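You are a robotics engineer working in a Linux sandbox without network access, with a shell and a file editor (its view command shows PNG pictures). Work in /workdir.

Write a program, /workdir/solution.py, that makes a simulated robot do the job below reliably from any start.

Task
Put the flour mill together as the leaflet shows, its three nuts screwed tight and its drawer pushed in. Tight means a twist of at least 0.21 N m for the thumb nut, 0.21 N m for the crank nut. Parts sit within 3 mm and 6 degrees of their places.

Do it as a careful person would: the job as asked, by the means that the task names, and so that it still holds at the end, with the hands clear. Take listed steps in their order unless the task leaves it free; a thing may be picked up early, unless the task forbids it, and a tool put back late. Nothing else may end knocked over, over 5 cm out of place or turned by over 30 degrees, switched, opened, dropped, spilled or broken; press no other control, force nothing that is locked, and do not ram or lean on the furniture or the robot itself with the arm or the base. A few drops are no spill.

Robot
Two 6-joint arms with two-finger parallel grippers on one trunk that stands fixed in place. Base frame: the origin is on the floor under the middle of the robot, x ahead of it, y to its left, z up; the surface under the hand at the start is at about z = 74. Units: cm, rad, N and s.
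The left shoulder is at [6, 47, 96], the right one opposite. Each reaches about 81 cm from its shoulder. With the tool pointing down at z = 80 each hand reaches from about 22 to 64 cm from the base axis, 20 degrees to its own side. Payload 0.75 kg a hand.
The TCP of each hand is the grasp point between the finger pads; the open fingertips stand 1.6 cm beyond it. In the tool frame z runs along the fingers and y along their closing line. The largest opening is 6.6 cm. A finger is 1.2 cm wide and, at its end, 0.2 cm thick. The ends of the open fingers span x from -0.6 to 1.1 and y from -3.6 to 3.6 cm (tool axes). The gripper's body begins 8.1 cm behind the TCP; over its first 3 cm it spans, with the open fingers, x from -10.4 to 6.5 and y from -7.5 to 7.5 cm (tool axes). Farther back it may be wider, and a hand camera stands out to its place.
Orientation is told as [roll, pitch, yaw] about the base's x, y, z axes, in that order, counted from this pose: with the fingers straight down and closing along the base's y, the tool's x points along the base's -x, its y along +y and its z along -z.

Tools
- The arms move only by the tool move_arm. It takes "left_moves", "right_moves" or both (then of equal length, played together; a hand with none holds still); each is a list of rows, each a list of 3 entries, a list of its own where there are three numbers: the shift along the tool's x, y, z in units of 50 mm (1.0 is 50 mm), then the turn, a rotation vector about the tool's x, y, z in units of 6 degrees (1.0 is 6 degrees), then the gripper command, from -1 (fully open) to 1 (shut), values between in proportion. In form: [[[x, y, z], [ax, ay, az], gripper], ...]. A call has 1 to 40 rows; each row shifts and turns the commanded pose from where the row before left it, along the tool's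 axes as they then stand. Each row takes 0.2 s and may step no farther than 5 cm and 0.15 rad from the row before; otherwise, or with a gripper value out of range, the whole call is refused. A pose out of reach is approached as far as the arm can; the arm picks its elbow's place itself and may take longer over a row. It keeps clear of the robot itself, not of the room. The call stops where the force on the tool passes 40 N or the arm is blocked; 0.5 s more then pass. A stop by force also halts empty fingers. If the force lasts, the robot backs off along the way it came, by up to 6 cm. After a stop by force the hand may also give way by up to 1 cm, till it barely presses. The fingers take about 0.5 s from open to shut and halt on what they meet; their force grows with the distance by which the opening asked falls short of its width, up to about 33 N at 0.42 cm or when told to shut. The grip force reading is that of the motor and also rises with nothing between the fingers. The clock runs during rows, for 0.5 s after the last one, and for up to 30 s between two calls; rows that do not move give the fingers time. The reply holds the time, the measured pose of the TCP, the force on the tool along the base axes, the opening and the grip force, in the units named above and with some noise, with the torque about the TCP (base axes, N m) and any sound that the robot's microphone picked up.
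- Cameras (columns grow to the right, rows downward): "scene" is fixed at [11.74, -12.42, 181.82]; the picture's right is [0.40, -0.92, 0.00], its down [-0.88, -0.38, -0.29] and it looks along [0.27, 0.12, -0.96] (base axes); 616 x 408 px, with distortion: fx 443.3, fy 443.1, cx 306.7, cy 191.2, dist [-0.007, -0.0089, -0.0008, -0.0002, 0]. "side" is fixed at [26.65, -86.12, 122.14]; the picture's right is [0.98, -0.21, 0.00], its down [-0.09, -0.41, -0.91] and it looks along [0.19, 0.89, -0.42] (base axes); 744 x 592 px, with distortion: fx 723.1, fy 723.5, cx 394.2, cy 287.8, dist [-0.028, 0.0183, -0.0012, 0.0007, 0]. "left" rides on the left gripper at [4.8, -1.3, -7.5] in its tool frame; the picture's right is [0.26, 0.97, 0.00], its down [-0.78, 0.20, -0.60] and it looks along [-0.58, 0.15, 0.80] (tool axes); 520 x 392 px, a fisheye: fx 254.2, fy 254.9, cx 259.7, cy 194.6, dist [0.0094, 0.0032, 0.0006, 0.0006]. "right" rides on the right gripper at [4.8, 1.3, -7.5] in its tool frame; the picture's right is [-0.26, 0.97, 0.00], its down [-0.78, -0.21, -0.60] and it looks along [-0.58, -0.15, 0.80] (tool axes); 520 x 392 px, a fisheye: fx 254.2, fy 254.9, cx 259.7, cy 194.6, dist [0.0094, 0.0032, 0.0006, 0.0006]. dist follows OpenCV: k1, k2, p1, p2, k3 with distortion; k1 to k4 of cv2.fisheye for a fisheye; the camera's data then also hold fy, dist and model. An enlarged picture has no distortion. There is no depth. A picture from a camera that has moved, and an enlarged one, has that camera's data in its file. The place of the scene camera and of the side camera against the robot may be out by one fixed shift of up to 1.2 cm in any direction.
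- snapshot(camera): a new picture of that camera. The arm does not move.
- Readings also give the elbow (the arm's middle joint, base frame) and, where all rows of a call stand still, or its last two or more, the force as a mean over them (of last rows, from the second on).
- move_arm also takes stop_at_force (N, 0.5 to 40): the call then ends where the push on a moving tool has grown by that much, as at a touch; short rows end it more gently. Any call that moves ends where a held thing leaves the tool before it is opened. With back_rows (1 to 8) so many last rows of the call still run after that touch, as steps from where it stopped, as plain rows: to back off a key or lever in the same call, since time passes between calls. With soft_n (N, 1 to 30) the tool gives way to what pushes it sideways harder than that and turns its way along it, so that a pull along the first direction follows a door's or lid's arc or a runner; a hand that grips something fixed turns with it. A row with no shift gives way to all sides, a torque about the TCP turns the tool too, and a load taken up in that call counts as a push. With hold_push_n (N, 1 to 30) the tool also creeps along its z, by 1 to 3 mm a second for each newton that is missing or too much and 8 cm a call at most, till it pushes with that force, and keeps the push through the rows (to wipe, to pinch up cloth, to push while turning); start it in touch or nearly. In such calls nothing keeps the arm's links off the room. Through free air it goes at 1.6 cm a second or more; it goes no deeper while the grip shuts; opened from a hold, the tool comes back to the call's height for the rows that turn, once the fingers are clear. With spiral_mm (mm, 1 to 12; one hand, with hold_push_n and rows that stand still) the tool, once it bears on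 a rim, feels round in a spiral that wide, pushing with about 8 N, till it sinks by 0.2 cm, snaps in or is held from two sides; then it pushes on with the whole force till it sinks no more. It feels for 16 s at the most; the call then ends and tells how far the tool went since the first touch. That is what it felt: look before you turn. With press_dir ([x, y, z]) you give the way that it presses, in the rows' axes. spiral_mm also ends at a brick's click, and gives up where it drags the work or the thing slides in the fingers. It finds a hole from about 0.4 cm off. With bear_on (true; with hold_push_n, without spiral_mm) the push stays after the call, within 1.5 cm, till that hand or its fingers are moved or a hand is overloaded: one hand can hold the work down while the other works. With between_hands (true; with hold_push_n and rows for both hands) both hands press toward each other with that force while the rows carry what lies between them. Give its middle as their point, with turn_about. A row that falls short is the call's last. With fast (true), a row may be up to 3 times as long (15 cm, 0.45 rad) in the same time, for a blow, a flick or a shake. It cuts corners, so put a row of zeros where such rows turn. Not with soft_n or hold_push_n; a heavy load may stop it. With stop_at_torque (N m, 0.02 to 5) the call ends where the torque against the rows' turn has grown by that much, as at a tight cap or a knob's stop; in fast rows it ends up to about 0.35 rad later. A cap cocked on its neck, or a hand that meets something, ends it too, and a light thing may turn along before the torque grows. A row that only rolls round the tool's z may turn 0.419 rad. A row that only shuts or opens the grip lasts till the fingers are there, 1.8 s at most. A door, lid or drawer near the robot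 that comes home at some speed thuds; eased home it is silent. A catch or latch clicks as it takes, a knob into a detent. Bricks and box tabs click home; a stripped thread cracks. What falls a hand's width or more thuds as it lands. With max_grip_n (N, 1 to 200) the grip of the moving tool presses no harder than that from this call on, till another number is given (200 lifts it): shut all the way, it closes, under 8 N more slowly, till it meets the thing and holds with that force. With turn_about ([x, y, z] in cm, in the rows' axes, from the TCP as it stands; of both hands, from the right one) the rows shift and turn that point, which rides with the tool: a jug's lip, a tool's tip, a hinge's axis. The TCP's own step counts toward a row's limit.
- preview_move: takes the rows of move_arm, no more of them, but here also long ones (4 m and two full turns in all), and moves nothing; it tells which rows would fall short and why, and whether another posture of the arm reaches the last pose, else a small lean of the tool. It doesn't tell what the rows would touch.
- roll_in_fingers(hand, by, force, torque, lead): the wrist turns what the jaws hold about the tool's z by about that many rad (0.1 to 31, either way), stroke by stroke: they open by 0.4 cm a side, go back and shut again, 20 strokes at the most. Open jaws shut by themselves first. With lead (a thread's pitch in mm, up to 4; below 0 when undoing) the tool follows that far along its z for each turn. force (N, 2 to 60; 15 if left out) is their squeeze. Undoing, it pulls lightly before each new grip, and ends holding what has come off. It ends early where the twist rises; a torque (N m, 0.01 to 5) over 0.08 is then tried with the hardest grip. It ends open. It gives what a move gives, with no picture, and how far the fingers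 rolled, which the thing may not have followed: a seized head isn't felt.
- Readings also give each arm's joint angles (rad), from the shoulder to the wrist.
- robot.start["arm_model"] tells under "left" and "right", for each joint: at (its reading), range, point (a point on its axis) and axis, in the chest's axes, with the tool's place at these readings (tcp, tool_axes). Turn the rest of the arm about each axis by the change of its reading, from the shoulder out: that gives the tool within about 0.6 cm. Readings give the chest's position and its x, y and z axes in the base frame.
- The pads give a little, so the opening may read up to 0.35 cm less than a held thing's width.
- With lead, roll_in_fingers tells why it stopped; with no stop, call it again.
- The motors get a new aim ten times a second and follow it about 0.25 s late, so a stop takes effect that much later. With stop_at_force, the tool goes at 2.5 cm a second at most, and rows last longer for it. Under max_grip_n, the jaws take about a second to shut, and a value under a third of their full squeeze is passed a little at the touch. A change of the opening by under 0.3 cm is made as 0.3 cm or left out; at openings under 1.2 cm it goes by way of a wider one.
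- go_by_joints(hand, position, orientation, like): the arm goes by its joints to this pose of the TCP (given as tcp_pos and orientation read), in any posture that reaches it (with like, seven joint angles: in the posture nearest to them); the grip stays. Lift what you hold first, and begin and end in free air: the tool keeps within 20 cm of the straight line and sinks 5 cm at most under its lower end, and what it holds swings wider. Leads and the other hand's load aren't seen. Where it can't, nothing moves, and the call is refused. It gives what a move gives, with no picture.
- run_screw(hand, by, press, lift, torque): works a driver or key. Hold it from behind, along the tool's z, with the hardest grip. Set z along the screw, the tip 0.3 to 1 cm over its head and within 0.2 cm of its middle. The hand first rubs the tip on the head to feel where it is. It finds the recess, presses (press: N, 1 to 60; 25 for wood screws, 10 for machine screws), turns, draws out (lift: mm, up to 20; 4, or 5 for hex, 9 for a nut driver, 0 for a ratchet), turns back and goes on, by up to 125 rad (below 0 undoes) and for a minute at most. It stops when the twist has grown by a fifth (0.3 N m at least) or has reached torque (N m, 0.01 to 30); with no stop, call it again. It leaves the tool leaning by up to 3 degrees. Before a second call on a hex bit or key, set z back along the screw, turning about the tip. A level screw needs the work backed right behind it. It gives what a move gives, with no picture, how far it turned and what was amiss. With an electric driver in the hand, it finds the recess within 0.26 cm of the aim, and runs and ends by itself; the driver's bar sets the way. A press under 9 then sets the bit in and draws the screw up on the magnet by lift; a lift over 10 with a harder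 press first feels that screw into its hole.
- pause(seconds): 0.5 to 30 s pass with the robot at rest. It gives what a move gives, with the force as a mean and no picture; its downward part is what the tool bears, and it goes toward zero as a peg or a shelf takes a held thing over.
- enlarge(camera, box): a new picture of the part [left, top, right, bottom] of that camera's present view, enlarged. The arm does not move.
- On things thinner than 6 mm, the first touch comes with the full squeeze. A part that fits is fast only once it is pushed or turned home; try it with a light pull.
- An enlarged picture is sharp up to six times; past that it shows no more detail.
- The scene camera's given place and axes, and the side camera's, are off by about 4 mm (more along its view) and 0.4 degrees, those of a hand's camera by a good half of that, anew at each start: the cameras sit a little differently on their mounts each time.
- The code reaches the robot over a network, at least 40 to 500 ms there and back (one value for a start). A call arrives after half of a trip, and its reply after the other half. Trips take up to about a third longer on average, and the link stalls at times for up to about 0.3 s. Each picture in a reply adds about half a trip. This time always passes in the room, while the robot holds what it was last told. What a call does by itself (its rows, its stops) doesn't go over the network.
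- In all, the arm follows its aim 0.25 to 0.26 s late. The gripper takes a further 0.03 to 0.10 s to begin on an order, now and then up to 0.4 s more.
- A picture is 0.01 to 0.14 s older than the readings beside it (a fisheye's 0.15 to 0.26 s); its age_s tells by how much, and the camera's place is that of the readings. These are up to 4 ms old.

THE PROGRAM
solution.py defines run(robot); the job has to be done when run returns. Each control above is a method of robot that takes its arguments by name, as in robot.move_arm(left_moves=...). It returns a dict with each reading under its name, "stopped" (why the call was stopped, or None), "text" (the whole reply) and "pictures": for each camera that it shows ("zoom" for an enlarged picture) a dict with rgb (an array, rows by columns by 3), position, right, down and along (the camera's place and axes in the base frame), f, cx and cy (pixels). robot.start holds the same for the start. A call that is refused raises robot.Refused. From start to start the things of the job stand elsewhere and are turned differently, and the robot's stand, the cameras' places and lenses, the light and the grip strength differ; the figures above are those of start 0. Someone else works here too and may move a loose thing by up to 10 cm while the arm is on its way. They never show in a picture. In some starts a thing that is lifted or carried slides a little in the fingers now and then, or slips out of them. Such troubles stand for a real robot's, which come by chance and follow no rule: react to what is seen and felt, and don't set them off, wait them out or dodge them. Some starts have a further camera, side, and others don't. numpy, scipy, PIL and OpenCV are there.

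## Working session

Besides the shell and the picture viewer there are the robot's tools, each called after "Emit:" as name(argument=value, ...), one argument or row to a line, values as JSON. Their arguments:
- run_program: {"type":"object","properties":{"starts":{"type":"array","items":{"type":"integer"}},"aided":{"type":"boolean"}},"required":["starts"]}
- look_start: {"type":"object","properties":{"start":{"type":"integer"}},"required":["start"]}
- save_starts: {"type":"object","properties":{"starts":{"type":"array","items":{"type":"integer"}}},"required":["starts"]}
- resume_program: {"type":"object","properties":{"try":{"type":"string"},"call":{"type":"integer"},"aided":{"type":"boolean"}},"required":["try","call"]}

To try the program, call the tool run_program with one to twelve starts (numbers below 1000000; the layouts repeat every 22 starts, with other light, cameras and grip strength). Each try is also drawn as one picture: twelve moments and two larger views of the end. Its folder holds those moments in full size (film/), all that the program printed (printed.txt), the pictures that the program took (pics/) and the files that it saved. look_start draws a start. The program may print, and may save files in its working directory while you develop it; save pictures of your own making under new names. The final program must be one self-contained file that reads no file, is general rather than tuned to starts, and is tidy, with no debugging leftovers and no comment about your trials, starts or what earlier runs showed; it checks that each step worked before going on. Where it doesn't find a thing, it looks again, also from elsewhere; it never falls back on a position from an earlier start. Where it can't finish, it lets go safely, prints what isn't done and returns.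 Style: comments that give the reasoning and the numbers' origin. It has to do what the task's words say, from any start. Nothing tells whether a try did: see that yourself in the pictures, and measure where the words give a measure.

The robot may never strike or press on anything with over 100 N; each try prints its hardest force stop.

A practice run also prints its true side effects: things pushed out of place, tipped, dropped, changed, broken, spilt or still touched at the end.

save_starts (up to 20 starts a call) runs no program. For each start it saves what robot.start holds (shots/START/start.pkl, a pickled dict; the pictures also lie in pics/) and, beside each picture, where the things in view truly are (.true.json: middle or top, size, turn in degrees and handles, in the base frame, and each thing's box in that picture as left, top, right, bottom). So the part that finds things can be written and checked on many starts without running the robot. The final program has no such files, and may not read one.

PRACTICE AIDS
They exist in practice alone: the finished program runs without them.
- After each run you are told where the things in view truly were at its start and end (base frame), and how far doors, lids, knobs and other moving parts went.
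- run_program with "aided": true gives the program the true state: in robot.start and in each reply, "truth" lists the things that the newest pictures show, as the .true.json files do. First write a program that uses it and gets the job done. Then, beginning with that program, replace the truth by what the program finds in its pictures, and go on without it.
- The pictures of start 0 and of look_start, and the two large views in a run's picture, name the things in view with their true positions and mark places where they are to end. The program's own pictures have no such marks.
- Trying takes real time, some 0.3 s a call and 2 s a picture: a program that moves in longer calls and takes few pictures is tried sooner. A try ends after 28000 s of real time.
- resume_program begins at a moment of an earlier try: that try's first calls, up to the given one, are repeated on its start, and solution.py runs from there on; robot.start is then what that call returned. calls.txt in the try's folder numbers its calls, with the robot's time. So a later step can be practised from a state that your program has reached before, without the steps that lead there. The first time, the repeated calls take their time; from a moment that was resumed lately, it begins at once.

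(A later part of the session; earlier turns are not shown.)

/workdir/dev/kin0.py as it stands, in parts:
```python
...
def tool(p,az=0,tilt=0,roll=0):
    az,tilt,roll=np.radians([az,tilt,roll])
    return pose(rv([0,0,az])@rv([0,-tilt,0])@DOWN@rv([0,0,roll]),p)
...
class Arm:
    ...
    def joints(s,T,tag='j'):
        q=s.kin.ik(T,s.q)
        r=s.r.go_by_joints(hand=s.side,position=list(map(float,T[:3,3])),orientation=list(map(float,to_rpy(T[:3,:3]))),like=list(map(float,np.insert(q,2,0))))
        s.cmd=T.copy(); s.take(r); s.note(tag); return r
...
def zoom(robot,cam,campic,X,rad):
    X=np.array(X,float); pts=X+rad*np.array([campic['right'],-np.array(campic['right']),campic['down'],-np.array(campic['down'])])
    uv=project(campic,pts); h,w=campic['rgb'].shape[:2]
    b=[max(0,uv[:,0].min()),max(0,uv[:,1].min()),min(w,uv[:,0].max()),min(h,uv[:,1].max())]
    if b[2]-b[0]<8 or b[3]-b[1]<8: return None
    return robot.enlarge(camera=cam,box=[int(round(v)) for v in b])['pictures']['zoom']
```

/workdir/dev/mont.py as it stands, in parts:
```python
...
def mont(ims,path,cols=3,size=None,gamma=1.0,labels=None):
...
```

```bash
mkdir -p /workdir/src; cd /workdir/src; cat > 10_math.py <<'EOF'
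import math

import cv2
import numpy as np
from scipy.spatial import ConvexHull

# ---------------------------------------------------------------------------
# Poses: 4 x 4 matrices, in cm and rad
# ---------------------------------------------------------------------------

DEG = math.pi / 180
UP = np.array([0.0, 0.0, 1.0])
FINGERS_DOWN = np.diag([-1.0, 1.0, -1.0])  # the tool's axes at roll = pitch = yaw = 0
TABLE = 74.0                               # the table top's height, from the task


def norm(v):
    return float(np.linalg.norm(v))


def unit(v):
    v = np.asarray(v, float)
    return v / np.maximum(np.linalg.norm(v, axis=-1, keepdims=True), 1e-12)


def wrap(angle, period=2 * math.pi):
    return (angle + period / 2) % period - period / 2


def rot(vector):
    return cv2.Rodrigues(np.asarray(vector, float))[0]


def rot_vector(R):
    sine = np.array([R[2, 1] - R[1, 2], R[0, 2] - R[2, 0], R[1, 0] - R[0, 1]]) / 2
    cosine = (R[0, 0] + R[1, 1] + R[2, 2] - 1) / 2
    if cosine < -0.9:
        return cv2.Rodrigues(np.ascontiguousarray(R[:3, :3]))[0].ravel()
    size = norm(sine)
    return sine if size < 1e-9 else sine * (math.atan2(size, cosine) / size)


def pose(place=(0, 0, 0), R=None):
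    T = np.eye(4)
    T[:3, 3] = place
    if R is not None:
        T[:3, :3] = R
    return T


def flat(x, y, z, yaw=0.0):
    """The pose of something that stands upright."""
    return pose((x, y, z), rot((0, 0, yaw)))


def inverse(T):
    return pose(-T[:3, :3].T @ T[:3, 3], T[:3, :3].T)


def twist(six):
    """Shift and rotation vector as a pose."""
    return pose(six[:3], rot(six[3:]))


def untwist(T):
    return np.concatenate([T[:3, 3], rot_vector(T)])


def apply(T, points):
    return np.asarray(points, float) @ T[:3, :3].T + T[:3, 3]


def shifted(T, by):
    return pose(T[:3, 3] + by, T[:3, :3])


def between(A, B, share):
    """The pose that lies this share of the straight way from A to B."""
    turn = rot_vector(A[:3, :3].T @ B[:3, :3])
    return pose(A[:3, 3] + share * (B[:3, 3] - A[:3, 3]), A[:3, :3] @ rot(share * turn))


def yaw_of(T):
    return math.atan2(T[1, 0] - T[0, 1], T[0, 0] + T[1, 1])


def lean_of(T):
    return math.acos(min(1.0, max(-1.0, T[2, 2])))


def tool_axes(heading, tilt, roll=0.0):
    """Fingers down, then swung out by `tilt` toward `heading`; they close level."""
    return rot((0, 0, heading)) @ rot((0, -tilt, 0)) @ FINGERS_DOWN @ rot((0, 0, roll))


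def from_rpy(rpy):
    return rot((0, 0, rpy[2])) @ rot((0, rpy[1], 0)) @ rot((rpy[0], 0, 0)) @ FINGERS_DOWN


def to_rpy(R):
    R = R[:3, :3] @ FINGERS_DOWN
    return [math.atan2(R[2, 1], R[2, 2]), -math.asin(min(1.0, max(-1.0, R[2, 0]))),
            math.atan2(R[1, 0], R[0, 0])]

EOF
cat > 20_mesh.py <<'EOF'

# ---------------------------------------------------------------------------
# Meshes: what a thing hides, and which of its edges a camera can see
# ---------------------------------------------------------------------------

def circle(radius, x=0.0, y=0.0, n=32):
    """A polygon with the circle's mean radius, so that its outline has no bias."""
    a = np.arange(n) * 2 * math.pi / n
    radius = radius * (1 + math.pi ** 2 / (3 * n * n))
    return np.c_[x + radius * np.cos(a), y + radius * np.sin(a)]


def rectangle(width, depth, corner=0.0, x=0.0, y=0.0):
    points = []
    for k, (sx, sy) in enumerate(((1, 1), (-1, 1), (-1, -1), (1, -1))):
        for a in (k + np.linspace(0, 1, 5 if corner else 1)) * math.pi / 2:
            points.append((x + sx * (width / 2 - corner) + corner * math.cos(a),
                           y + sy * (depth / 2 - corner) + corner * math.sin(a)))
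    return np.array(points)


def at_height(outline, z):
    return np.c_[outline, np.full(len(outline), float(z))]


class Mesh:
    """Triangles, and edges with the normals of the two faces that meet there."""

    def __init__(self):
        self.triangles = np.zeros((0, 3, 3))
        self.edges = np.zeros((0, 4, 3))   # start, end, normal, normal
        self.crease = np.zeros(0, bool)    # shows also where it is not part of the outline

    def _add_edges(self, a, b, n0, n1, crease):
        keep = np.linalg.norm(a - b, axis=-1) > 1e-6
        self.edges = np.concatenate([self.edges, np.stack([a, b, n0, n1], -2)[keep]])
        self.crease = np.concatenate([self.crease, np.broadcast_to(crease, keep.shape)[keep]])

    def loft(self, rings, place=None, creases=True, edges=True):
        """A skin over counter-clockwise rings, listed from the underside up and over the top."""
        P = np.array(rings, float)
        if place is not None:
            P = apply(place, P)
        Q = np.roll(P, -1, 1)
        normal = unit(np.cross(Q[1:] - P[:-1], P[1:] - Q[:-1]))
        new = np.concatenate([np.stack([P[:-1], Q[:-1], Q[1:]], 2).reshape(-1, 3, 3),
                              np.stack([P[:-1], Q[1:], P[1:]], 2).reshape(-1, 3, 3)])
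        area = np.linalg.norm(np.cross(new[:, 1] - new[:, 0], new[:, 2] - new[:, 0]), axis=1)
        self.triangles = np.concatenate([self.triangles, new[area > 1e-8]])
        if edges:
            for a, b, n0, n1 in ((P[1:-1], Q[1:-1], normal[:-1], normal[1:]),
                                 (P[:-1], P[1:], np.roll(normal, 1, 1), normal)):
                sharp = (n0 * n1).sum(-1) < math.cos(32 * DEG)
                self._add_edges(a, b, n0, n1, sharp & creases)
        return self

    def lathe(self, profile, x=0.0, y=0.0, n=32, **how):
        """A turned part from its (radius, height) profile."""
        return self.loft([at_height(circle(r, x, y, n), z) for r, z in profile], **how)

    def prism(self, outline, low, high, bevel=0.0, **how):
        middle = outline.mean(0) + 0 * outline
        levels = [(outline, low), (outline, high)]
        if bevel:
            along = unit(np.roll(outline, -1, 0) - np.roll(outline, 1, 0))
            inner = outline - bevel * np.c_[along[:, 1], -along[:, 0]]
            levels = [(inner, low), (outline, low + bevel), (outline, high - bevel), (inner, high)]
        return self.loft([at_height(*level) for level in [(middle, low)] + levels + [(middle, high)]], **how)

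    def mark(self, outline, z, facing=1):
        """The rim of a hole in a level face."""
        a = at_height(outline, z)
        normal = np.tile(facing * UP, (len(a), 1))
        self._add_edges(a, np.roll(a, -1, 0), normal, normal, True)
        return self

    def hull(self, points):
        """A convex lump that only hides things."""
        points = np.asarray(points, float)
        shell = ConvexHull(points)
        new = points[shell.simplices]
        inward = (np.cross(new[:, 1] - new[:, 0], new[:, 2] - new[:, 0]) * shell.equations[:, :3]).sum(1) < 0
        new[inward] = new[inward][:, ::-1]
        self.triangles = np.concatenate([self.triangles, new])
        return self

    def cloud(self, spacing=0.6):
        """Points all over the surface, about this far apart."""
        points = []
        for a, b, c in self.triangles:
            n, m = (int(norm(side) / spacing * 1.5) + 2 for side in (b - a, c - a))
            u, v = (g.ravel() for g in np.meshgrid(np.linspace(0, 1, n), np.linspace(0, 1, m)))
            inside = u + v <= 1.001
            points.append(a + np.outer(u[inside], b - a) + np.outer(v[inside], c - a))
        points = np.concatenate(points)
        return points[np.unique(np.round(points / spacing), axis=0, return_index=True)[1]]

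EOF
cat > 30_vision.py <<'EOF'

# ---------------------------------------------------------------------------
# Pictures: finding a mesh's edges in them
# ---------------------------------------------------------------------------

class Picture:
    """One picture with its lens. Points are given in the camera's own axes."""

    def __init__(self, data):
        self.rgb = np.asarray(data["rgb"])[..., :3]
        self.height, self.width = self.rgb.shape[:2]
        self.f, self.fy = data["f"], data.get("fy", data["f"])
        self.centre = np.array([data["cx"], data["cy"]])
        self.model, self.dist = data.get("model"), data.get("dist")
        u, _, v = np.linalg.svd(np.array([data["right"], data["down"], data["along"]], float).T)
        self.told = pose(data["position"], u @ v)
        # The root evens out the contrast of black and of bright parts.
        self.tone = np.sqrt(self.rgb.astype(np.float32) + 12)
        self._blurred, self._fields = {}, {}

    def project(self, points):
        x, y, z = np.moveaxis(np.asarray(points, float), -1, 0)
        k = self.dist
        if self.model == "fisheye":
            r = np.maximum(np.hypot(x, y), 1e-9)
            t = np.arctan2(r, z)
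            scale = t * (1 + k[0] * t ** 2 + k[1] * t ** 4 + k[2] * t ** 6 + k[3] * t ** 8) / r
            x, y = x * scale, y * scale
        else:
            z = np.maximum(z, 1e-3)
            x, y = x / z, y / z
            if k is not None:
                r2 = np.minimum(x * x + y * y, 1.5)
                g = 1 + k[0] * r2 + k[1] * r2 ** 2 + k[4] * r2 ** 3
                x, y = (x * g + 2 * k[2] * x * y + k[3] * (r2 + 2 * x * x),
                        y * g + k[2] * (r2 + 2 * y * y) + 2 * k[3] * x * y)
        return np.stack([self.f * x, self.fy * y], -1) + self.centre

    def ray(self, pixels):
        pixels = np.asarray(pixels, float)
        aim = pixels
        for _ in range(6):
            x, y = np.moveaxis((aim - self.centre) / (self.f, self.fy), -1, 0)
            if self.model == "fisheye":
                t = np.maximum(np.hypot(x, y), 1e-9)
                ray = np.stack([x * np.sin(t) / t, y * np.sin(t) / t, np.cos(t)], -1)
            else:
                ray = unit(np.stack([x, y, np.ones_like(x)], -1))
            aim = aim + pixels - self.project(ray)
        return ray

    def holds(self, pixels, margin=3):
        inside = ((pixels >= margin) & (pixels <= (self.width - 1 - margin, self.height - 1 - margin))).all(-1)
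        if self.model == "fisheye":  # beyond 64 degrees lies the lens's dark rim
            inside &= np.linalg.norm(pixels - self.centre, axis=-1) < 1.12 * self.f
        return inside

    def blurred(self, sigma):
        if sigma not in self._blurred:
            self._blurred[sigma] = cv2.GaussianBlur(self.tone, (0, 0), sigma)
        return self._blurred[sigma]

    def fields(self, shrink):
        """For eight directions, how clearly an edge runs across each at each pixel (0 to 1)."""
        if shrink not in self._fields:
            size = (self.width // shrink, self.height // shrink)
            small = cv2.resize(self.tone[:size[1] * shrink, :size[0] * shrink], size, interpolation=cv2.INTER_AREA)
            small = cv2.GaussianBlur(small, (0, 0), 0.8)
            gx, gy = cv2.Sobel(small, cv2.CV_32F, 1, 0, scale=1 / 8), cv2.Sobel(small, cv2.CV_32F, 0, 1, scale=1 / 8)
            xx, xy, yy = (gx * gx).mean(2), (gx * gy).mean(2), (gy * gy).mean(2)
            power = xx + yy + 1e-9
            strength = power / (power + 0.01 + 2 * np.median(power))
            layers = []
            for a in np.arange(8) * math.pi / 8:
                share = (xx * math.cos(a) ** 2 + xy * math.sin(2 * a) + yy * math.sin(a) ** 2) / power
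                layer = strength * share ** 6
                # What is as strong all around is texture, not an edge.
                layers.append(cv2.GaussianBlur(layer, (0, 0), 0.7) - 0.7 * cv2.blur(layer, (11, 11)))
            self._fields[shrink] = layers
        return self._fields[shrink]

    def edges_across(self, pixels, normals, reach):
        """Along each normal: the offsets of the picture's edges, and their clearness (0 if none)."""
        stride = max(1.0, reach / 14)
        steps = np.arange(-int(reach / stride) - 2, int(reach / stride) + 3) * stride
        tangents = np.c_[-normals[:, 1], normals[:, 0]]
        grid = (pixels[:, None, None] + steps[None, :, None, None] * normals[:, None, None]
                + (np.arange(-2, 3) * 1.5 * stride ** 0.5)[None, None, :, None] * tangents[:, None, None])
        grid = grid.astype(np.float32).reshape(len(pixels), -1, 2)
        strip = cv2.remap(self.blurred(round(0.7 * stride, 1)), grid, None, cv2.INTER_LINEAR,
                          borderMode=cv2.BORDER_REPLICATE).reshape(len(pixels), len(steps), 5, 3)
        profile = strip.mean(2)
        across = np.linalg.norm(profile[:, 2:] - profile[:, :-2], axis=-1) / 2
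        along = np.linalg.norm(strip[:, 1:-1, 3:].sum(2) - strip[:, 1:-1, :2].sum(2), axis=-1) / 9
        before, here, after = across[:, :-2], across[:, 1:-1], across[:, 2:]
        floor = max(0.05, 2.5 * np.quantile(across, 0.3))
        peak = (here >= before) & (here > after) & (here > floor) & (here > 1.8 * along[:, 1:-1] * stride ** 0.5)
        offsets = steps[2:-2] + stride * 0.5 * (before - after) / np.minimum(before - 2 * here + after, -1e-6)
        return np.where(peak, offsets, 0.0), np.where(peak, here ** 2 / (here ** 2 + 6 * floor ** 2), 0.0)


def hidden(points, triangles, slack=0.12):
    """Which points lie behind one of the triangles; all in the camera's axes."""
    normal = np.cross(triangles[:, 1] - triangles[:, 0], triangles[:, 2] - triangles[:, 0])
    level = (normal * triangles[:, 0]).sum(1)
    facing = (level < 0) & (triangles[:, :, 2].max(1) > 0.5)
    triangles, normal, level = triangles[facing], normal[facing], level[facing]
    result = np.zeros(len(points), bool)
    if not len(points) or not len(triangles):
        return result
    spots = (points[:, :2] / points[:, 2:]).astype(np.float32)
    corners = (triangles[:, :, :2] / np.maximum(triangles[:, :, 2:], 1e-3)).astype(np.float32)
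    low, high = corners.min(1), corners.max(1)
    near = np.flatnonzero((high >= spots.min(0)).all(1) & (low <= spots.max(0)).all(1))
    x, y = spots[:, :1], spots[:, 1:]
    i, j = np.nonzero((x >= low[near, 0]) & (x <= high[near, 0]) & (y >= low[near, 1]) & (y <= high[near, 1]))
    j = near[j]
    sides = np.cross(triangles, np.roll(triangles, -1, 1))
    inside = (np.einsum("nk,nsk->ns", points[i], sides[j]) < 0).all(1)
    i, j = i[inside], j[inside]
    share = level[j] / np.minimum((normal[j] * points[i]).sum(1), -1e-12)
    result[i[(1 - share) * np.linalg.norm(points[i], axis=1) > slack]] = True
    return result


def outline(picture, mesh, T, screens=None, spacing=6.0, most=700, margin=3):
    """Points on the mesh's visible edges, with the edges' directions, in the mesh's own axes.

    T is the mesh's pose in the camera's axes, `screens` are other things' triangles there.
    """
    a, b, n0, n1 = np.moveaxis(mesh.edges, 1, 0)
    sight = unit(inverse(T)[:3, 3] - (a + b) / 2)
    f0, f1 = (n0 * sight).sum(1), (n1 * sight).sum(1)
    shown = (f0 * f1 < 0) | (mesh.crease & (np.minimum(f0, f1) > 0.03))
    a, b = a[shown], b[shown]
    ends = apply(T, np.stack([a, b]))
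    length = np.linalg.norm(unit(ends[0]) - unit(ends[1]), axis=1) * picture.f
    total = np.cumsum(length)
    if not len(total) or total[-1] < spacing:
        return np.zeros((0, 3)), np.zeros((0, 3))
    marks = np.arange(spacing / 2, total[-1], spacing)
    k = np.searchsorted(total, marks)
    points = b[k] + ((total[k] - marks) / length[k])[:, None] * (a[k] - b[k])
    seen = apply(T, points)
    keep = np.flatnonzero((seen[:, 2] > 1.0) & picture.holds(picture.project(seen), margin))
    if len(keep) > 2 * most:
        keep = keep[np.linspace(0, len(keep) - 1, 2 * most).astype(int)]
    own = apply(T, mesh.triangles)
    keep = keep[~hidden(seen[keep], own if screens is None else np.concatenate([own, screens]))]
    return points[keep], unit(b[k] - a[k])[keep]


def in_picture(picture, T, points, directions):
    """The points' pixels, and their edges' normals there."""
    pixels = picture.project(apply(T, points))
    along = unit(picture.project(apply(T, points + 0.01 * directions)) - pixels)
    return pixels, np.c_[-along[:, 1], along[:, 0]]


def slide_scores(picture, pixels, normals, reach, shrink):
    """How well the edges match for each shift of up to `reach` pixels, in steps of `shrink`."""
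    layers = picture.fields(shrink)
    height, width = layers[0].shape
    n = int(reach / shrink) + 1
    scores = np.zeros((2 * n + 1, 2 * n + 1), np.float32)
    kinds = np.round(np.arctan2(normals[:, 1], normals[:, 0]) * 8 / math.pi).astype(int) % 8
    for (x, y), kind in zip(np.round((pixels + 0.5) / shrink - 0.5).astype(int).tolist(), kinds.tolist()):
        x0, x1, y0, y1 = max(x - n, 0), min(x + n + 1, width), max(y - n, 0), min(y + n + 1, height)
        if x0 < x1 and y0 < y1:
            scores[y0 - y + n:y1 - y + n, x0 - x + n:x1 - x + n] += layers[kind][y0:y1, x0:x1]
    return scores / max(len(pixels), 1), np.arange(-n, n + 1) * float(shrink)


def pixel_slopes(picture, T, points, normals):
    """How far each point moves along its normal in the picture for a twist of the mesh."""
    seen = apply(T, points)
    pixels = picture.project(seen)
    slope = np.stack([((picture.project(seen + 1e-3 * T[:3, k]) - pixels) * normals).sum(1)
                      for k in range(3)], 1) / 1e-3
    return np.c_[slope, np.cross(points, slope)]


def snap(offsets, clearness, moved, sigma):
    """For each point the likely offset of its edge in the picture, and how sure that match is."""
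    weights = clearness * np.exp(-0.5 * ((offsets - moved[:, None]) / sigma) ** 2)
    total = weights.sum(1)
    return (weights * offsets).sum(1) / np.maximum(total, 1e-9), total / (total + 0.15)

EOF
cat > ../dev/cad.py <<'EOF'
"""Parametric shapes, for measuring."""
import sys, glob
for f in ('10_math','20_mesh','30_vision'): exec(open(f'/workdir/src/{f}.py').read())
def base(p):
    m=Mesh()
    m.prism(rectangle(p['pw'],p['pd'],p['pc']),p['p0'],p['ph'],bevel=p['pb'],creases=False)
    m.prism(rectangle(p['tw'],p['td'],p['tc']),p['t0'],p['t1'])
    w=(p['ww']-p['ow'])/2
    for s in (-1,1):
        m.prism(rectangle(w,p['wd'],0,s*(p['ow']+w)/2,p['wy']),p['ph'],p['t0'])
        m.lathe([(p['sr'],p['t1']),(p['sr'],p['s1']-p['st']),(p['sr']*.5,p['s1']),(0,p['s1'])],s*p['sx'],n=24,creases=False)
        m.mark(rectangle(p['slw'],p['sld'],0,0,s*p['sly']),p['t1'])
    m.prism(rectangle(p['ow'],0.8,0,0,p['wy']+p['wd']/2-0.4),p['ph'],p['t0'],edges=False)
    return m.mark(circle(p['hr']),p['t1'])
def bushing(p):
    return Mesh().lathe([(p['b'],0),(p['r0']-p['c0'],0),(p['r0'],p['c0']),(p['r0'],p['h0']),(p['r1'],p['h0']),(p['r1'],p['h1']-p['c']),(p['r1']-p['c'],p['h1']),(p['b']+p['cb'],p['h1']),(p['b'],p['h1']-p['cb']),(p['b'],0)])
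def spindle(p):
    m=Mesh().lathe([(0,0),(p['r0']-.1,0),(p['r0'],.1),(p['r0'],p['z1']),(p['rc']-p['c'],p['z1']),(p['rc'],p['z1']+p['c']),(p['rc'],p['z2']-p['c']),(p['rc']-p['c'],p['z2']),(0,p['z2'])])
    m.prism(rectangle(p['q1'],p['q1']),p['z2'],p['z3'])
    m.lathe([(p['r'],p['z3']),(p['r'],p['z4']),(0,p['z4'])],n=24)
    m.prism(rectangle(p['q2'],p['q2']),p['z4'],p['z5'])
    return m.lathe([(p['rt'],p['z5']),(p['rt'],p['z6']-.25),(p['rt']*.5,p['z6']),(0,p['z6'])],n=24,creases=False)
def burr(p):
    m=Mesh().lathe([(0,0),(p['r0'],0),(p['r0'],p['z0']),(p['r1'],p['z1']),(p['rh'],p['z1'])],creases=False)
    m.lathe([(p['rh'],p['z1']),(p['rh'],p['h']),(0,p['h'])])
    return m.mark(rectangle(p['q'],p['q']),p['h'])
def lozenge(R,r,x):
    a=math.acos((R-r)/x); pts=[]
    for cx,rad,a0,a1,n in ((x,r,-a,a,9),(0,R,a,math.pi-a,5),(-x,r,math.pi-a,math.pi+a,9),(0,R,math.pi+a,2*math.pi-a,5)):
        t=np.linspace(a0,a1,n); pts.append(np.c_[cx+rad*np.cos(t),rad*np.sin(t)])
    return np.concatenate(pts)
def housing(p):
    m=Mesh().prism(lozenge(p['fR'],p['fr'],p['fx']),0,p['fh'])
    m.lathe([(p['R'],p['fh']),(p['R'],p['h']-p['c']),(p['R']-p['c'],p['h']),(p['b']+p['cb'],p['h']),(p['b'],p['h']-p['cb']),(p['b'],p['z2']),(p['b2'],p['z2']),(p['b2'],p['fh'])])
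    for s in (-1,1): m.mark(circle(p['hr'],s*p['hx'],n=20),p['fh'])
    return m
def hopper(p):
    return Mesh().lathe([(p['b'],0),(p['r0'],0),(p['r0'],p['z0']),(p['r1'],p['z0']),(p['r1'],p['z1']),(p['r2'],p['z2']),(p['R'],p['z2']),(p['R'],p['h']),(p['Ri'],p['h']),(p['Ri'],p['z3']),(p['b'],p['z4']),(p['b'],0)],n=48)
def spacer(p):
    return Mesh().lathe([(p['b'],0),(p['r']-p['c'],0),(p['r'],p['c']),(p['r'],p['h']-p['c']),(p['r']-p['c'],p['h']),(p['b']+p['cb'],p['h']),(p['b'],p['h']-p['cb']),(p['b'],0)],n=24)
def bridge(p):
    m=Mesh().prism(rectangle(p['l'],p['w'],p['c']),0,p['h'])
    for x,r in ((-p['hx'],p['hr']),(0,p['cr']),(p['hx'],p['hr'])): m.mark(circle(r,x,n=24),p['h'])
    return m
def crank(p):
    m=Mesh().lathe([(0,0),(p['r'],0),(p['r'],p['h']),(0,p['h'])]).mark(rectangle(p['q'],p['q']),p['h'])
    m.prism(rectangle(p['L']-1.2,p['w'],0,p['L']/2+0.1),p['a0'],p['a1'])
    m.lathe([(0,p['e0']),(p['er'],p['e0']),(p['er'],p['e1']),(0,p['e1'])],p['L'])
    return m.lathe([(p['k0'],p['e1']),(p['k1'],p['kz1']),(p['k2'],p['kz2']),(p['k2'],p['kz3']),(p['k4'],p['kz4']),(p['k5'],p['H']),(0,p['H'])],p['L'],creases=False)
def thumb(p):
    return Mesh().lathe([(p['b'],0),(p['r0'],0),(p['r0'],p['h0']),(p['r1']-p['c1'],p['h0']),(p['r1'],p['h0']+p['c1']),(p['r1'],p['h1']-p['c']),(p['r1']-p['c'],p['h1']),(p['b']+p['cb'],p['h1']),(p['b'],p['h1']-p['cb']),(p['b'],0)])
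def cnut(p):
    a=np.arange(48)*2*math.pi/48; star=(p['r1']-p['lobe']*(1-np.cos(8*a))/2)[:,None]*np.c_[np.cos(a),np.sin(a)]
    m=Mesh().lathe([(0,0),(p['r0'],0),(p['r0'],p['h0'])])
    return m.loft([at_height(star*k,z) for k,z in ((0,p['h0']),(1,p['h0']),(1,p['h1']),(p['k'],p['h2']),(p['k2'],p['h']),(0,p['h']))],creases=False)
def drawer(p):
    m=Mesh(); y0,y1=p['y0'],p['y1']
    out=rectangle(p['w'],y1-y0,0,0,(y0+y1)/2); inn=rectangle(p['w']-2*p['t'],y1-y0-p['t'],0,0,(y0+y1-p['t'])/2)
    m.loft([at_height(o,z) for o,z in ((out*0,p['z0']),(out,p['z0']),(out,p['h']),(inn,p['h']),(inn,p['fl']),(inn*0,p['fl']))])
    m.prism(rectangle(p['W'],p['T'],0,0,y0-p['T']/2),0,p['H'])
    place=pose((0,y0-p['T'],p['kz']),rot((math.pi/2,0,0)))
    return m.lathe([(p['k0'],0),(p['k0'],p['ka']),(p['k1'],p['kb']),(p['k1'],p['kc']),(0,p['kc'])],place=place)
P=dict(
 base=dict(pw=17,pd=12.4,pc=.4,p0=0.0,ph=1.2,pb=.12,tw=15,td=10.6,tc=.4,t0=5.8,t1=6.8,ww=14,ow=6.4,wd=9.8,wy=0,sr=.3,s1=19,st=.25,sx=5.8,slw=1.6,sld=.6,sly=1.8,hr=.85),
 bushing=dict(b=.55,r0=.8,c0=.06,h0=1.0,r1=1.3,h1=1.9,c=.06,cb=.07),
 spindle=dict(r0=.5,z1=1.9,rc=1.0,c=.06,z2=2.4,q1=1.1,z3=4.9,r=.5,z4=12.8,q2=.7,z5=14.4,rt=.3,z6=15.5),
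 burr=dict(r0=1.98,z0=.4,r1=1.35,z1=2.1,rh=1.2,h=3.2,q=1.15),
 housing=dict(fR=2.9,fr=1.0,fx=5.8,fh=.7,R=2.9,h=4.6,c=.1,b=2.3,cb=.05,z2=3.8,b2=2.1,hr=.35,hx=5.8),
 hopper=dict(b=1.8,r0=2.2,z0=.6,r1=2.7,z1=2.0,r2=4.2,z2=4.8,R=4.4,h=5.3,Ri=4.1,z3=4.9,z4=1.8),
 spacer=dict(b=.35,r=.8,c=.06,h=8.8,cb=.05),
 bridge=dict(l=13.8,w=3,c=.5,h=1,hx=5.8,hr=.35,cr=.85),
 crank=dict(r=1.0,h=1.6,q=.75,L=9.6,w=1.2,a0=1.0,a1=1.5,e0=0,er=.85,e1=1.6,k0=.7,k1=1.0,kz1=3.2,k2=1.3,kz2=4.2,kz3=5.0,k4=1.0,kz4=5.5,k5=.5,H=5.8),
 thumb=dict(b=.3,r0=.8,h0=.5,r1=1.39,c1=.08,h1=1.5,c=.08,cb=.07),
 cnut=dict(r0=.85,h0=1.3,r1=1.45,lobe=.12,h1=2.3,k=.85,h2=2.55,k2=.35,h=2.7),
 drawer=dict(y0=-3.4,y1=6.05,w=6.0,t=.4,z0=0,h=4.0,fl=.4,W=6.8,T=.7,H=4.4,kz=2.2,k0=.45,ka=.6,k1=1.0,kb=.9,kc=1.95),
)
import json,os
if os.path.exists('/workdir/dev/cad.json'):
    for k,v in json.load(open('/workdir/dev/cad.json')).items(): P[k].update({a:b for a,b in v.items() if a in P[k]})
NAMES={'flour mill base':'base','bushing':'bushing','spindle':'spindle','cone burr':'burr','burr housing':'housing','hopper':'hopper','spacer':'spacer','bridge bar':'bridge','crank':'crank','thumb nut':'thumb','crank nut':'cnut','flour drawer':'drawer'}
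def true_pose(t):
    T=flat(t['centre'][0],t['centre'][1],t['foot_top_z'][0],t['yaw']*DEG)
    if t['name']=='crank': T=T@pose((-4.95,0,0))
    return T
def draw(pic,items,scale=1,gamma=0.7):
    im=np.uint8(255*(pic.rgb/255.)**gamma); im=cv2.resize(im,None,fx=scale,fy=scale,interpolation=cv2.INTER_CUBIC)
    for px,col in items:
        for x,y in px: cv2.circle(im,(int(round(((x+.5)*scale-.5)*16)),int(round(((y+.5)*scale-.5)*16))),12,col,-1,cv2.LINE_AA,4)
    return im
EOF
cd ..; cat > dev/ov1.py <<'EOF'
import sys; sys.path.insert(0,'/workdir/dev')
from cad import *; from mont import *; import pickle,time
ims=[]
for run,cam,names in (('007_start0','side',('base','housing','hopper','crank','drawer')),('007_start3','side',('base','spindle','burr','bridge'))):
  o=pickle.load(open(f'runs/{run}/out.pkl','rb'))
  for k in o:
    if k[0]!=cam or o[k] is None or NAMES.get(k[1]) not in names: continue
    t=o['truth'][k[2]]; n=NAMES[k[1]]; pic=Picture(o[k]); T=inverse(pic.told)@true_pose(t); m=globals()[n](P[n])
    t0=time.time(); pts,d=outline(pic,m,T,spacing=4); t1=time.time(); px,nr=in_picture(pic,T,pts,d)
    sc,st=slide_scores(pic,px,nr,120,3); j,i=np.unravel_index(sc.argmax(),sc.shape); print(n,len(pts),len(m.triangles),st[i],st[j],sc.max(),t1-t0,time.time()-t1)
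    ims.append(draw(pic,[(px+(st[i],st[j]),(0,255,0))]))
mont(ims,'/tmp/a.png',3,660)
EOF
python3 dev/ov1.py
```

```text
base 760 528 -3.0 -24.0 0.32262728 0.002924680709838867 0.009622335433959961
drawer 978 270 -15.0 -45.0 0.22610417 0.0015342235565185547 0.009067535400390625
housing 797 560 3.0 -39.0 0.37363803 0.002243518829345703 0.00897526741027832
hopper 796 1056 3.0 -45.0 0.38284788 0.003061532974243164 0.008966922760009766
crank 410 624 0.0 -54.0 0.38069764 0.0014042854309082031 0.007091045379638672
base 785 528 15.0 -18.0 0.3172403 0.0022382736206054688 0.00874471664428711
spindle 422 672 24.0 -30.0 0.26161236 0.0013358592987060547 0.007535457611083984
burr 395 320 54.0 -75.0 0.38843855 0.0009429454803466797 0.006964445114135742
bridge 383 80 27.0 -39.0 0.39507338 0.0007085800170898438 0.006751060485839844
```

View /tmp/a.png

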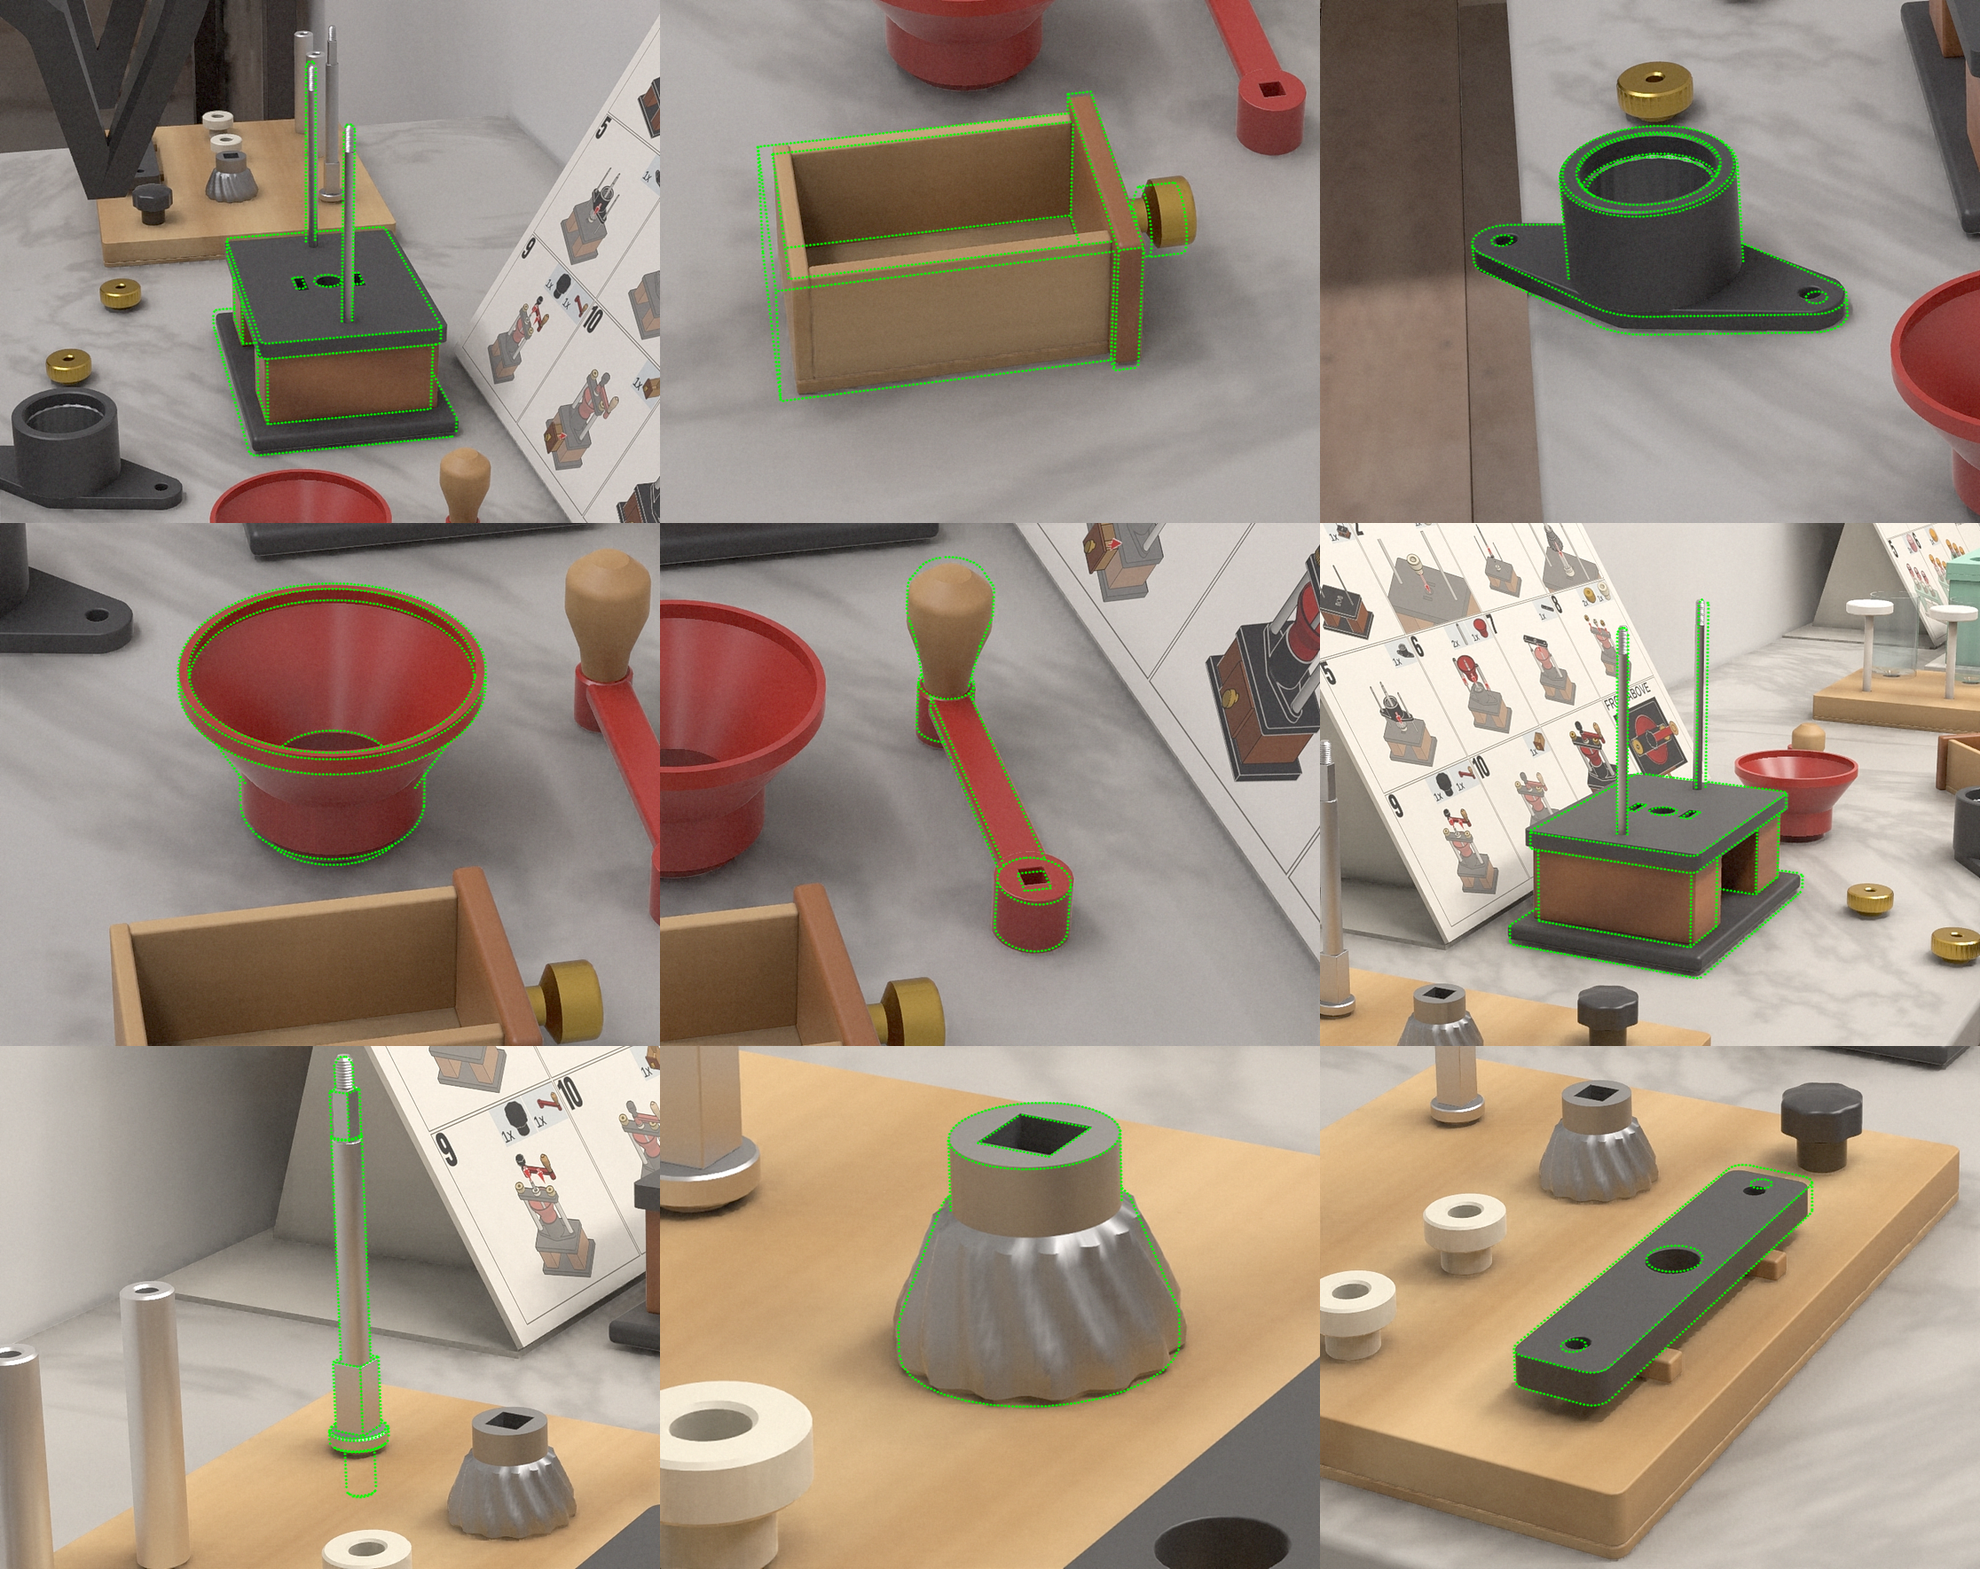

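```bash
cd /workdir; cat > solution.py <<'EOF'
import sys; sys.path.insert(0,'/workdir/dev')
from kin0 import *
def run(robot):
    log=[]; R=Arm(robot,'right',log); L=Arm(robot,'left',log); out={}
    R.joints(tool([25,-62,112],az=-40)); L.joints(tool([25,62,112],az=40))
    truth=robot.snapshot(camera='scene')['truth']; out['truth']=truth
    for cam in ('side','scene'):
        P=robot.start['pictures'][cam]
        for i,t in enumerate(truth):
            if 'leaflet' in t['name']: continue
            out[cam,t['name'],i]=zoom(robot,cam,P,t['centre'],max(3.5,0.53*np.linalg.norm(t['size'])+1))
    pickle.dump(out,open('out.pkl','wb'))
EOF
```

```text
(no output)
```

Emit:
run_program(
  starts=[20,12,13,34],
  aided=true,
)

```text
start 20: the program ran to its end; ended at 20 s after 35 calls; force stops 0; side effects: none; picture: runs/010_start20/film.png
truly, at the start (base frame, cm): flour mill base middle [54.2, 2.5, 83.5], turned -90.0 degrees; flour drawer middle [52.8, -48.4, 76.2], turned 171.0 degrees; bushing middle [49.8, 38.1, 76.9], turned -83.0 degrees; bushing middle [50.5, 32.1, 76.9], turned -83.0 degrees; spindle middle [58.6, 23.0, 82.1], turned -83.0 degrees; cone burr middle [50.9, 24.6, 77.6], turned -83.0 degrees; burr housing middle [43.7, -27.5, 76.3], turned -120.0 degrees; hopper middle [57.5, -26.3, 76.6], turned 32.0 degrees; spacer middle [57.3, 38.9, 80.4], turned -83.0 degrees; spacer middle [58.0, 33.0, 80.4], turned -83.0 degrees; bridge bar middle [43.1, 31.2, 77.2], turned -83.0 degrees; crank middle [41.5, -12.0, 76.9], turned 157.0 degrees; thumb nut middle [41.3, -1.7, 74.7], turned 27.0 degrees; thumb nut middle [40.4, 10.1, 74.7], turned 38.0 degrees; crank nut middle [45.0, 19.4, 77.3], turned 97.0 degrees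; mill parts board middle [50.9, 29.1, 76.0], turned -83.0 degrees
truly, at the end (base frame, cm): flour mill base middle [54.2, 2.5, 83.5], turned -90.0 degrees; flour drawer middle [52.8, -48.4, 76.2], turned 171.0 degrees; bushing middle [49.8, 38.1, 76.9], turned -83.0 degrees; bushing middle [50.5, 32.1, 76.9], turned -83.0 degrees; spindle middle [58.6, 23.0, 82.1], turned -83.0 degrees; cone burr middle [50.9, 24.6, 77.6], turned -83.0 degrees; burr housing middle [43.7, -27.5, 76.3], turned -120.0 degrees; hopper middle [57.5, -26.3, 76.6], turned 32.0 degrees; spacer middle [57.3, 38.9, 80.4], turned -83.0 degrees; spacer middle [58.0, 33.0, 80.4], turned -83.0 degrees; bridge bar middle [43.1, 31.2, 77.2], turned -83.0 degrees; crank middle [41.5, -12.0, 76.9], turned 157.0 degrees; thumb nut middle [41.3, -1.7, 74.7], turned 27.0 degrees; thumb nut middle [40.4, 10.1, 74.7], turned 38.0 degrees; crank nut middle [45.0, 19.4, 77.3], turned 97.0 degrees; pusher middle [46.1, -63.8, 79.6], turned -90.0 degrees

start 12: the program ran to its end; ended at 8 s after 35 calls; force stops 0; side effects: none; picture: runs/010_start12/film.png
truly, at the start (base frame, cm): flour mill base middle [56.1, 3.0, 83.5], turned -90.0 degrees; flour drawer middle [50.7, -40.5, 76.2], turned 30.0 degrees; bushing middle [54.4, 42.8, 76.9], turned -98.0 degrees; bushing middle [53.6, 36.8, 76.9], turned -98.0 degrees; spindle middle [59.1, 26.0, 82.1], turned -98.0 degrees; cone burr middle [52.0, 29.5, 77.6], turned -98.0 degrees; burr housing middle [42.9, -22.4, 76.3], turned -69.0 degrees; hopper middle [56.2, -23.6, 76.6], turned 79.0 degrees; spacer middle [61.9, 41.7, 80.4], turned -98.0 degrees; spacer middle [61.0, 35.8, 80.4], turned -98.0 degrees;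 bridge bar middle [46.2, 37.9, 77.2], turned -98.0 degrees; crank middle [41.8, -1.3, 76.9], turned 179.0 degrees; thumb nut middle [41.4, 14.3, 74.7], turned 160.0 degrees; thumb nut middle [39.7, 3.8, 74.7], turned 150.0 degrees; crank nut middle [45.0, 25.9, 77.3], turned 82.0 degrees; flour mill leaflet middle [74.5, -16.0, 87.3], turned -92.0 degrees
truly, at the end (base frame, cm): flour mill base middle [56.1, 3.0, 83.5], turned -90.0 degrees; flour drawer middle [50.7, -40.5, 76.2], turned 30.0 degrees; bushing middle [54.4, 42.8, 76.9], turned -98.0 degrees; bushing middle [53.6, 36.8, 76.9], turned -98.0 degrees; spindle middle [59.1, 26.0, 82.1], turned -98.0 degrees; cone burr middle [52.0, 29.5, 77.6], turned -98.0 degrees; burr housing middle [42.9, -22.4, 76.3], turned -69.0 degrees; hopper middle [56.2, -23.6, 76.6], turned 79.0 degrees; spacer middle [61.9, 41.7, 80.4], turned -98.0 degrees; spacer middle [61.0, 35.8, 80.4], turned -98.0 degrees; bridge bar middle [46.2, 37.9, 77.2], turned -98.0 degrees; crank middle [41.8, -1.3, 76.9], turned 179.0 degrees; thumb nut middle [41.4, 14.3, 74.7], turned 160.0 degrees; thumb nut middle [39.7, 3.8, 74.7], turned 150.0 degrees; crank nut middle [45.0, 25.9, 77.3], turned 82.0 degrees; pusher middle [46.1, -58.8, 79.6], turned -90.0 degrees

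start 13: the program ran to its end; ended at 12 s after 34 calls; force stops 0; side effects: none; picture: runs/010_start13/film.png
truly, at the start (base frame, cm): flour mill base middle [46.1, -2.0, 83.5], turned -90.0 degrees; flour drawer middle [35.0, -36.6, 76.2], turned -162.0 degrees; bushing middle [38.8, 39.2, 76.9], turned -90.0 degrees; bushing middle [38.9, 33.2, 76.9], turned -90.0 degrees; spindle middle [45.9, 23.2, 82.1], turned -90.0 degrees; cone burr middle [38.4, 25.7, 77.6], turned -90.0 degrees; burr housing middle [32.5, -12.0, 76.3], turned 117.0 degrees; hopper middle [47.3, -19.3, 76.6], turned -24.0 degrees; spacer middle [46.3, 39.2, 80.4], turned -90.0 degrees; spacer middle [46.4, 33.2, 80.4], turned -90.0 degrees; bridge bar middle [31.4, 33.1, 77.2], turned -90.0 degrees; crank middle [47.9, -45.2, 76.9], turned -136.0 degrees; thumb nut middle [34.3, 13.2, 74.7], turned 95.0 degrees; thumb nut middle [51.4, 10.8, 74.7], turned 68.0 degrees; crank nut middle [31.9, 21.1, 77.3], turned 90.0 degrees; mill parts board middle [38.9, 30.2, 76.0], turned -90.0 degrees
truly, at the end (base frame, cm): flour mill base middle [46.1, -2.0, 83.5], turned -90.0 degrees; flour drawer middle [35.0, -36.6, 76.2], turned -162.0 degrees; bushing middle [38.8, 39.2, 76.9], turned -90.0 degrees; bushing middle [38.9, 33.2, 76.9], turned -90.0 degrees; spindle middle [45.9, 23.2, 82.1], turned -90.0 degrees; cone burr middle [38.4, 25.7, 77.6], turned -90.0 degrees; burr housing middle [32.5, -12.0, 76.3], turned 117.0 degrees; hopper middle [47.3, -19.3, 76.6], turned -24.0 degrees; spacer middle [46.3, 39.2, 80.4], turned -90.0 degrees; spacer middle [46.4, 33.2, 80.4], turned -90.0 degrees; bridge bar middle [31.4, 33.1, 77.2], turned -90.0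 degrees; crank middle [47.9, -45.2, 76.9], turned -136.0 degrees; thumb nut middle [34.3, 13.2, 74.7], turned 95.0 degrees; thumb nut middle [51.4, 10.8, 74.7], turned 68.0 degrees; crank nut middle [31.9, 21.1, 77.3], turned 90.0 degrees; pusher middle [36.1, -63.8, 79.6], turned -90.0 degrees

start 34: the program ran to its end; ended at 11 s after 35 calls; force stops 0; side effects: none; picture: runs/010_start34/film.png
truly, at the start (base frame, cm): flour mill base middle [56.1, 3.0, 83.5], turned -90.0 degrees; flour drawer middle [50.7, -40.5, 76.2], turned 30.0 degrees; bushing middle [54.4, 42.8, 76.9], turned -98.0 degrees; bushing middle [53.6, 36.8, 76.9], turned -98.0 degrees; spindle middle [59.1, 26.0, 82.1], turned -98.0 degrees; cone burr middle [52.0, 29.5, 77.6], turned -98.0 degrees; burr housing middle [42.9, -22.4, 76.3], turned -69.0 degrees; hopper middle [56.2, -23.6, 76.6], turned 79.0 degrees; spacer middle [61.9, 41.7, 80.4], turned -98.0 degrees; spacer middle [61.0, 35.8, 80.4], turned -98.0 degrees; bridge bar middle [46.2, 37.9, 77.2], turned -98.0 degrees; crank middle [41.8, -1.3, 76.9], turned 179.0 degrees; thumb nut middle [41.4, 14.3, 74.7], turned 160.0 degrees; thumb nut middle [39.7, 3.8, 74.7], turned 150.0 degrees; crank nut middle [45.0, 25.9, 77.3], turned 82.0 degrees; mill parts board middle [53.2, 33.9, 76.0], turned -98.0 degrees
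truly, at the end (base frame, cm): flour mill base middle [56.1, 3.0, 83.5], turned -90.0 degrees; flour drawer middle [50.7, -40.5, 76.2], turned 30.0 degrees; bushing middle [54.4, 42.8, 76.9], turned -98.0 degrees; bushing middle [53.6, 36.8, 76.9], turned -98.0 degrees; spindle middle [59.1, 26.0, 82.1], turned -98.0 degrees; cone burr middle [52.0, 29.5, 77.6], turned -98.0 degrees; burr housing middle [42.9, -22.4, 76.3], turned -69.0 degrees; hopper middle [56.2, -23.6, 76.6], turned 79.0 degrees; spacer middle [61.9, 41.7, 80.4], turned -98.0 degrees; spacer middle [61.0, 35.8, 80.4], turned -98.0 degrees; bridge bar middle [46.2, 37.9, 77.2], turned -98.0 degrees; crank middle [41.8, -1.3, 76.9], turned 179.0 degrees; thumb nut middle [41.4, 14.3, 74.7], turned 160.0 degrees; thumb nut middle [39.7, 3.8, 74.7], turned 150.0 degrees; crank nut middle [45.0, 25.9, 77.3], turned 82.0 degrees; pusher middle [46.1, -58.8, 79.6], turned -90.0 degrees
```

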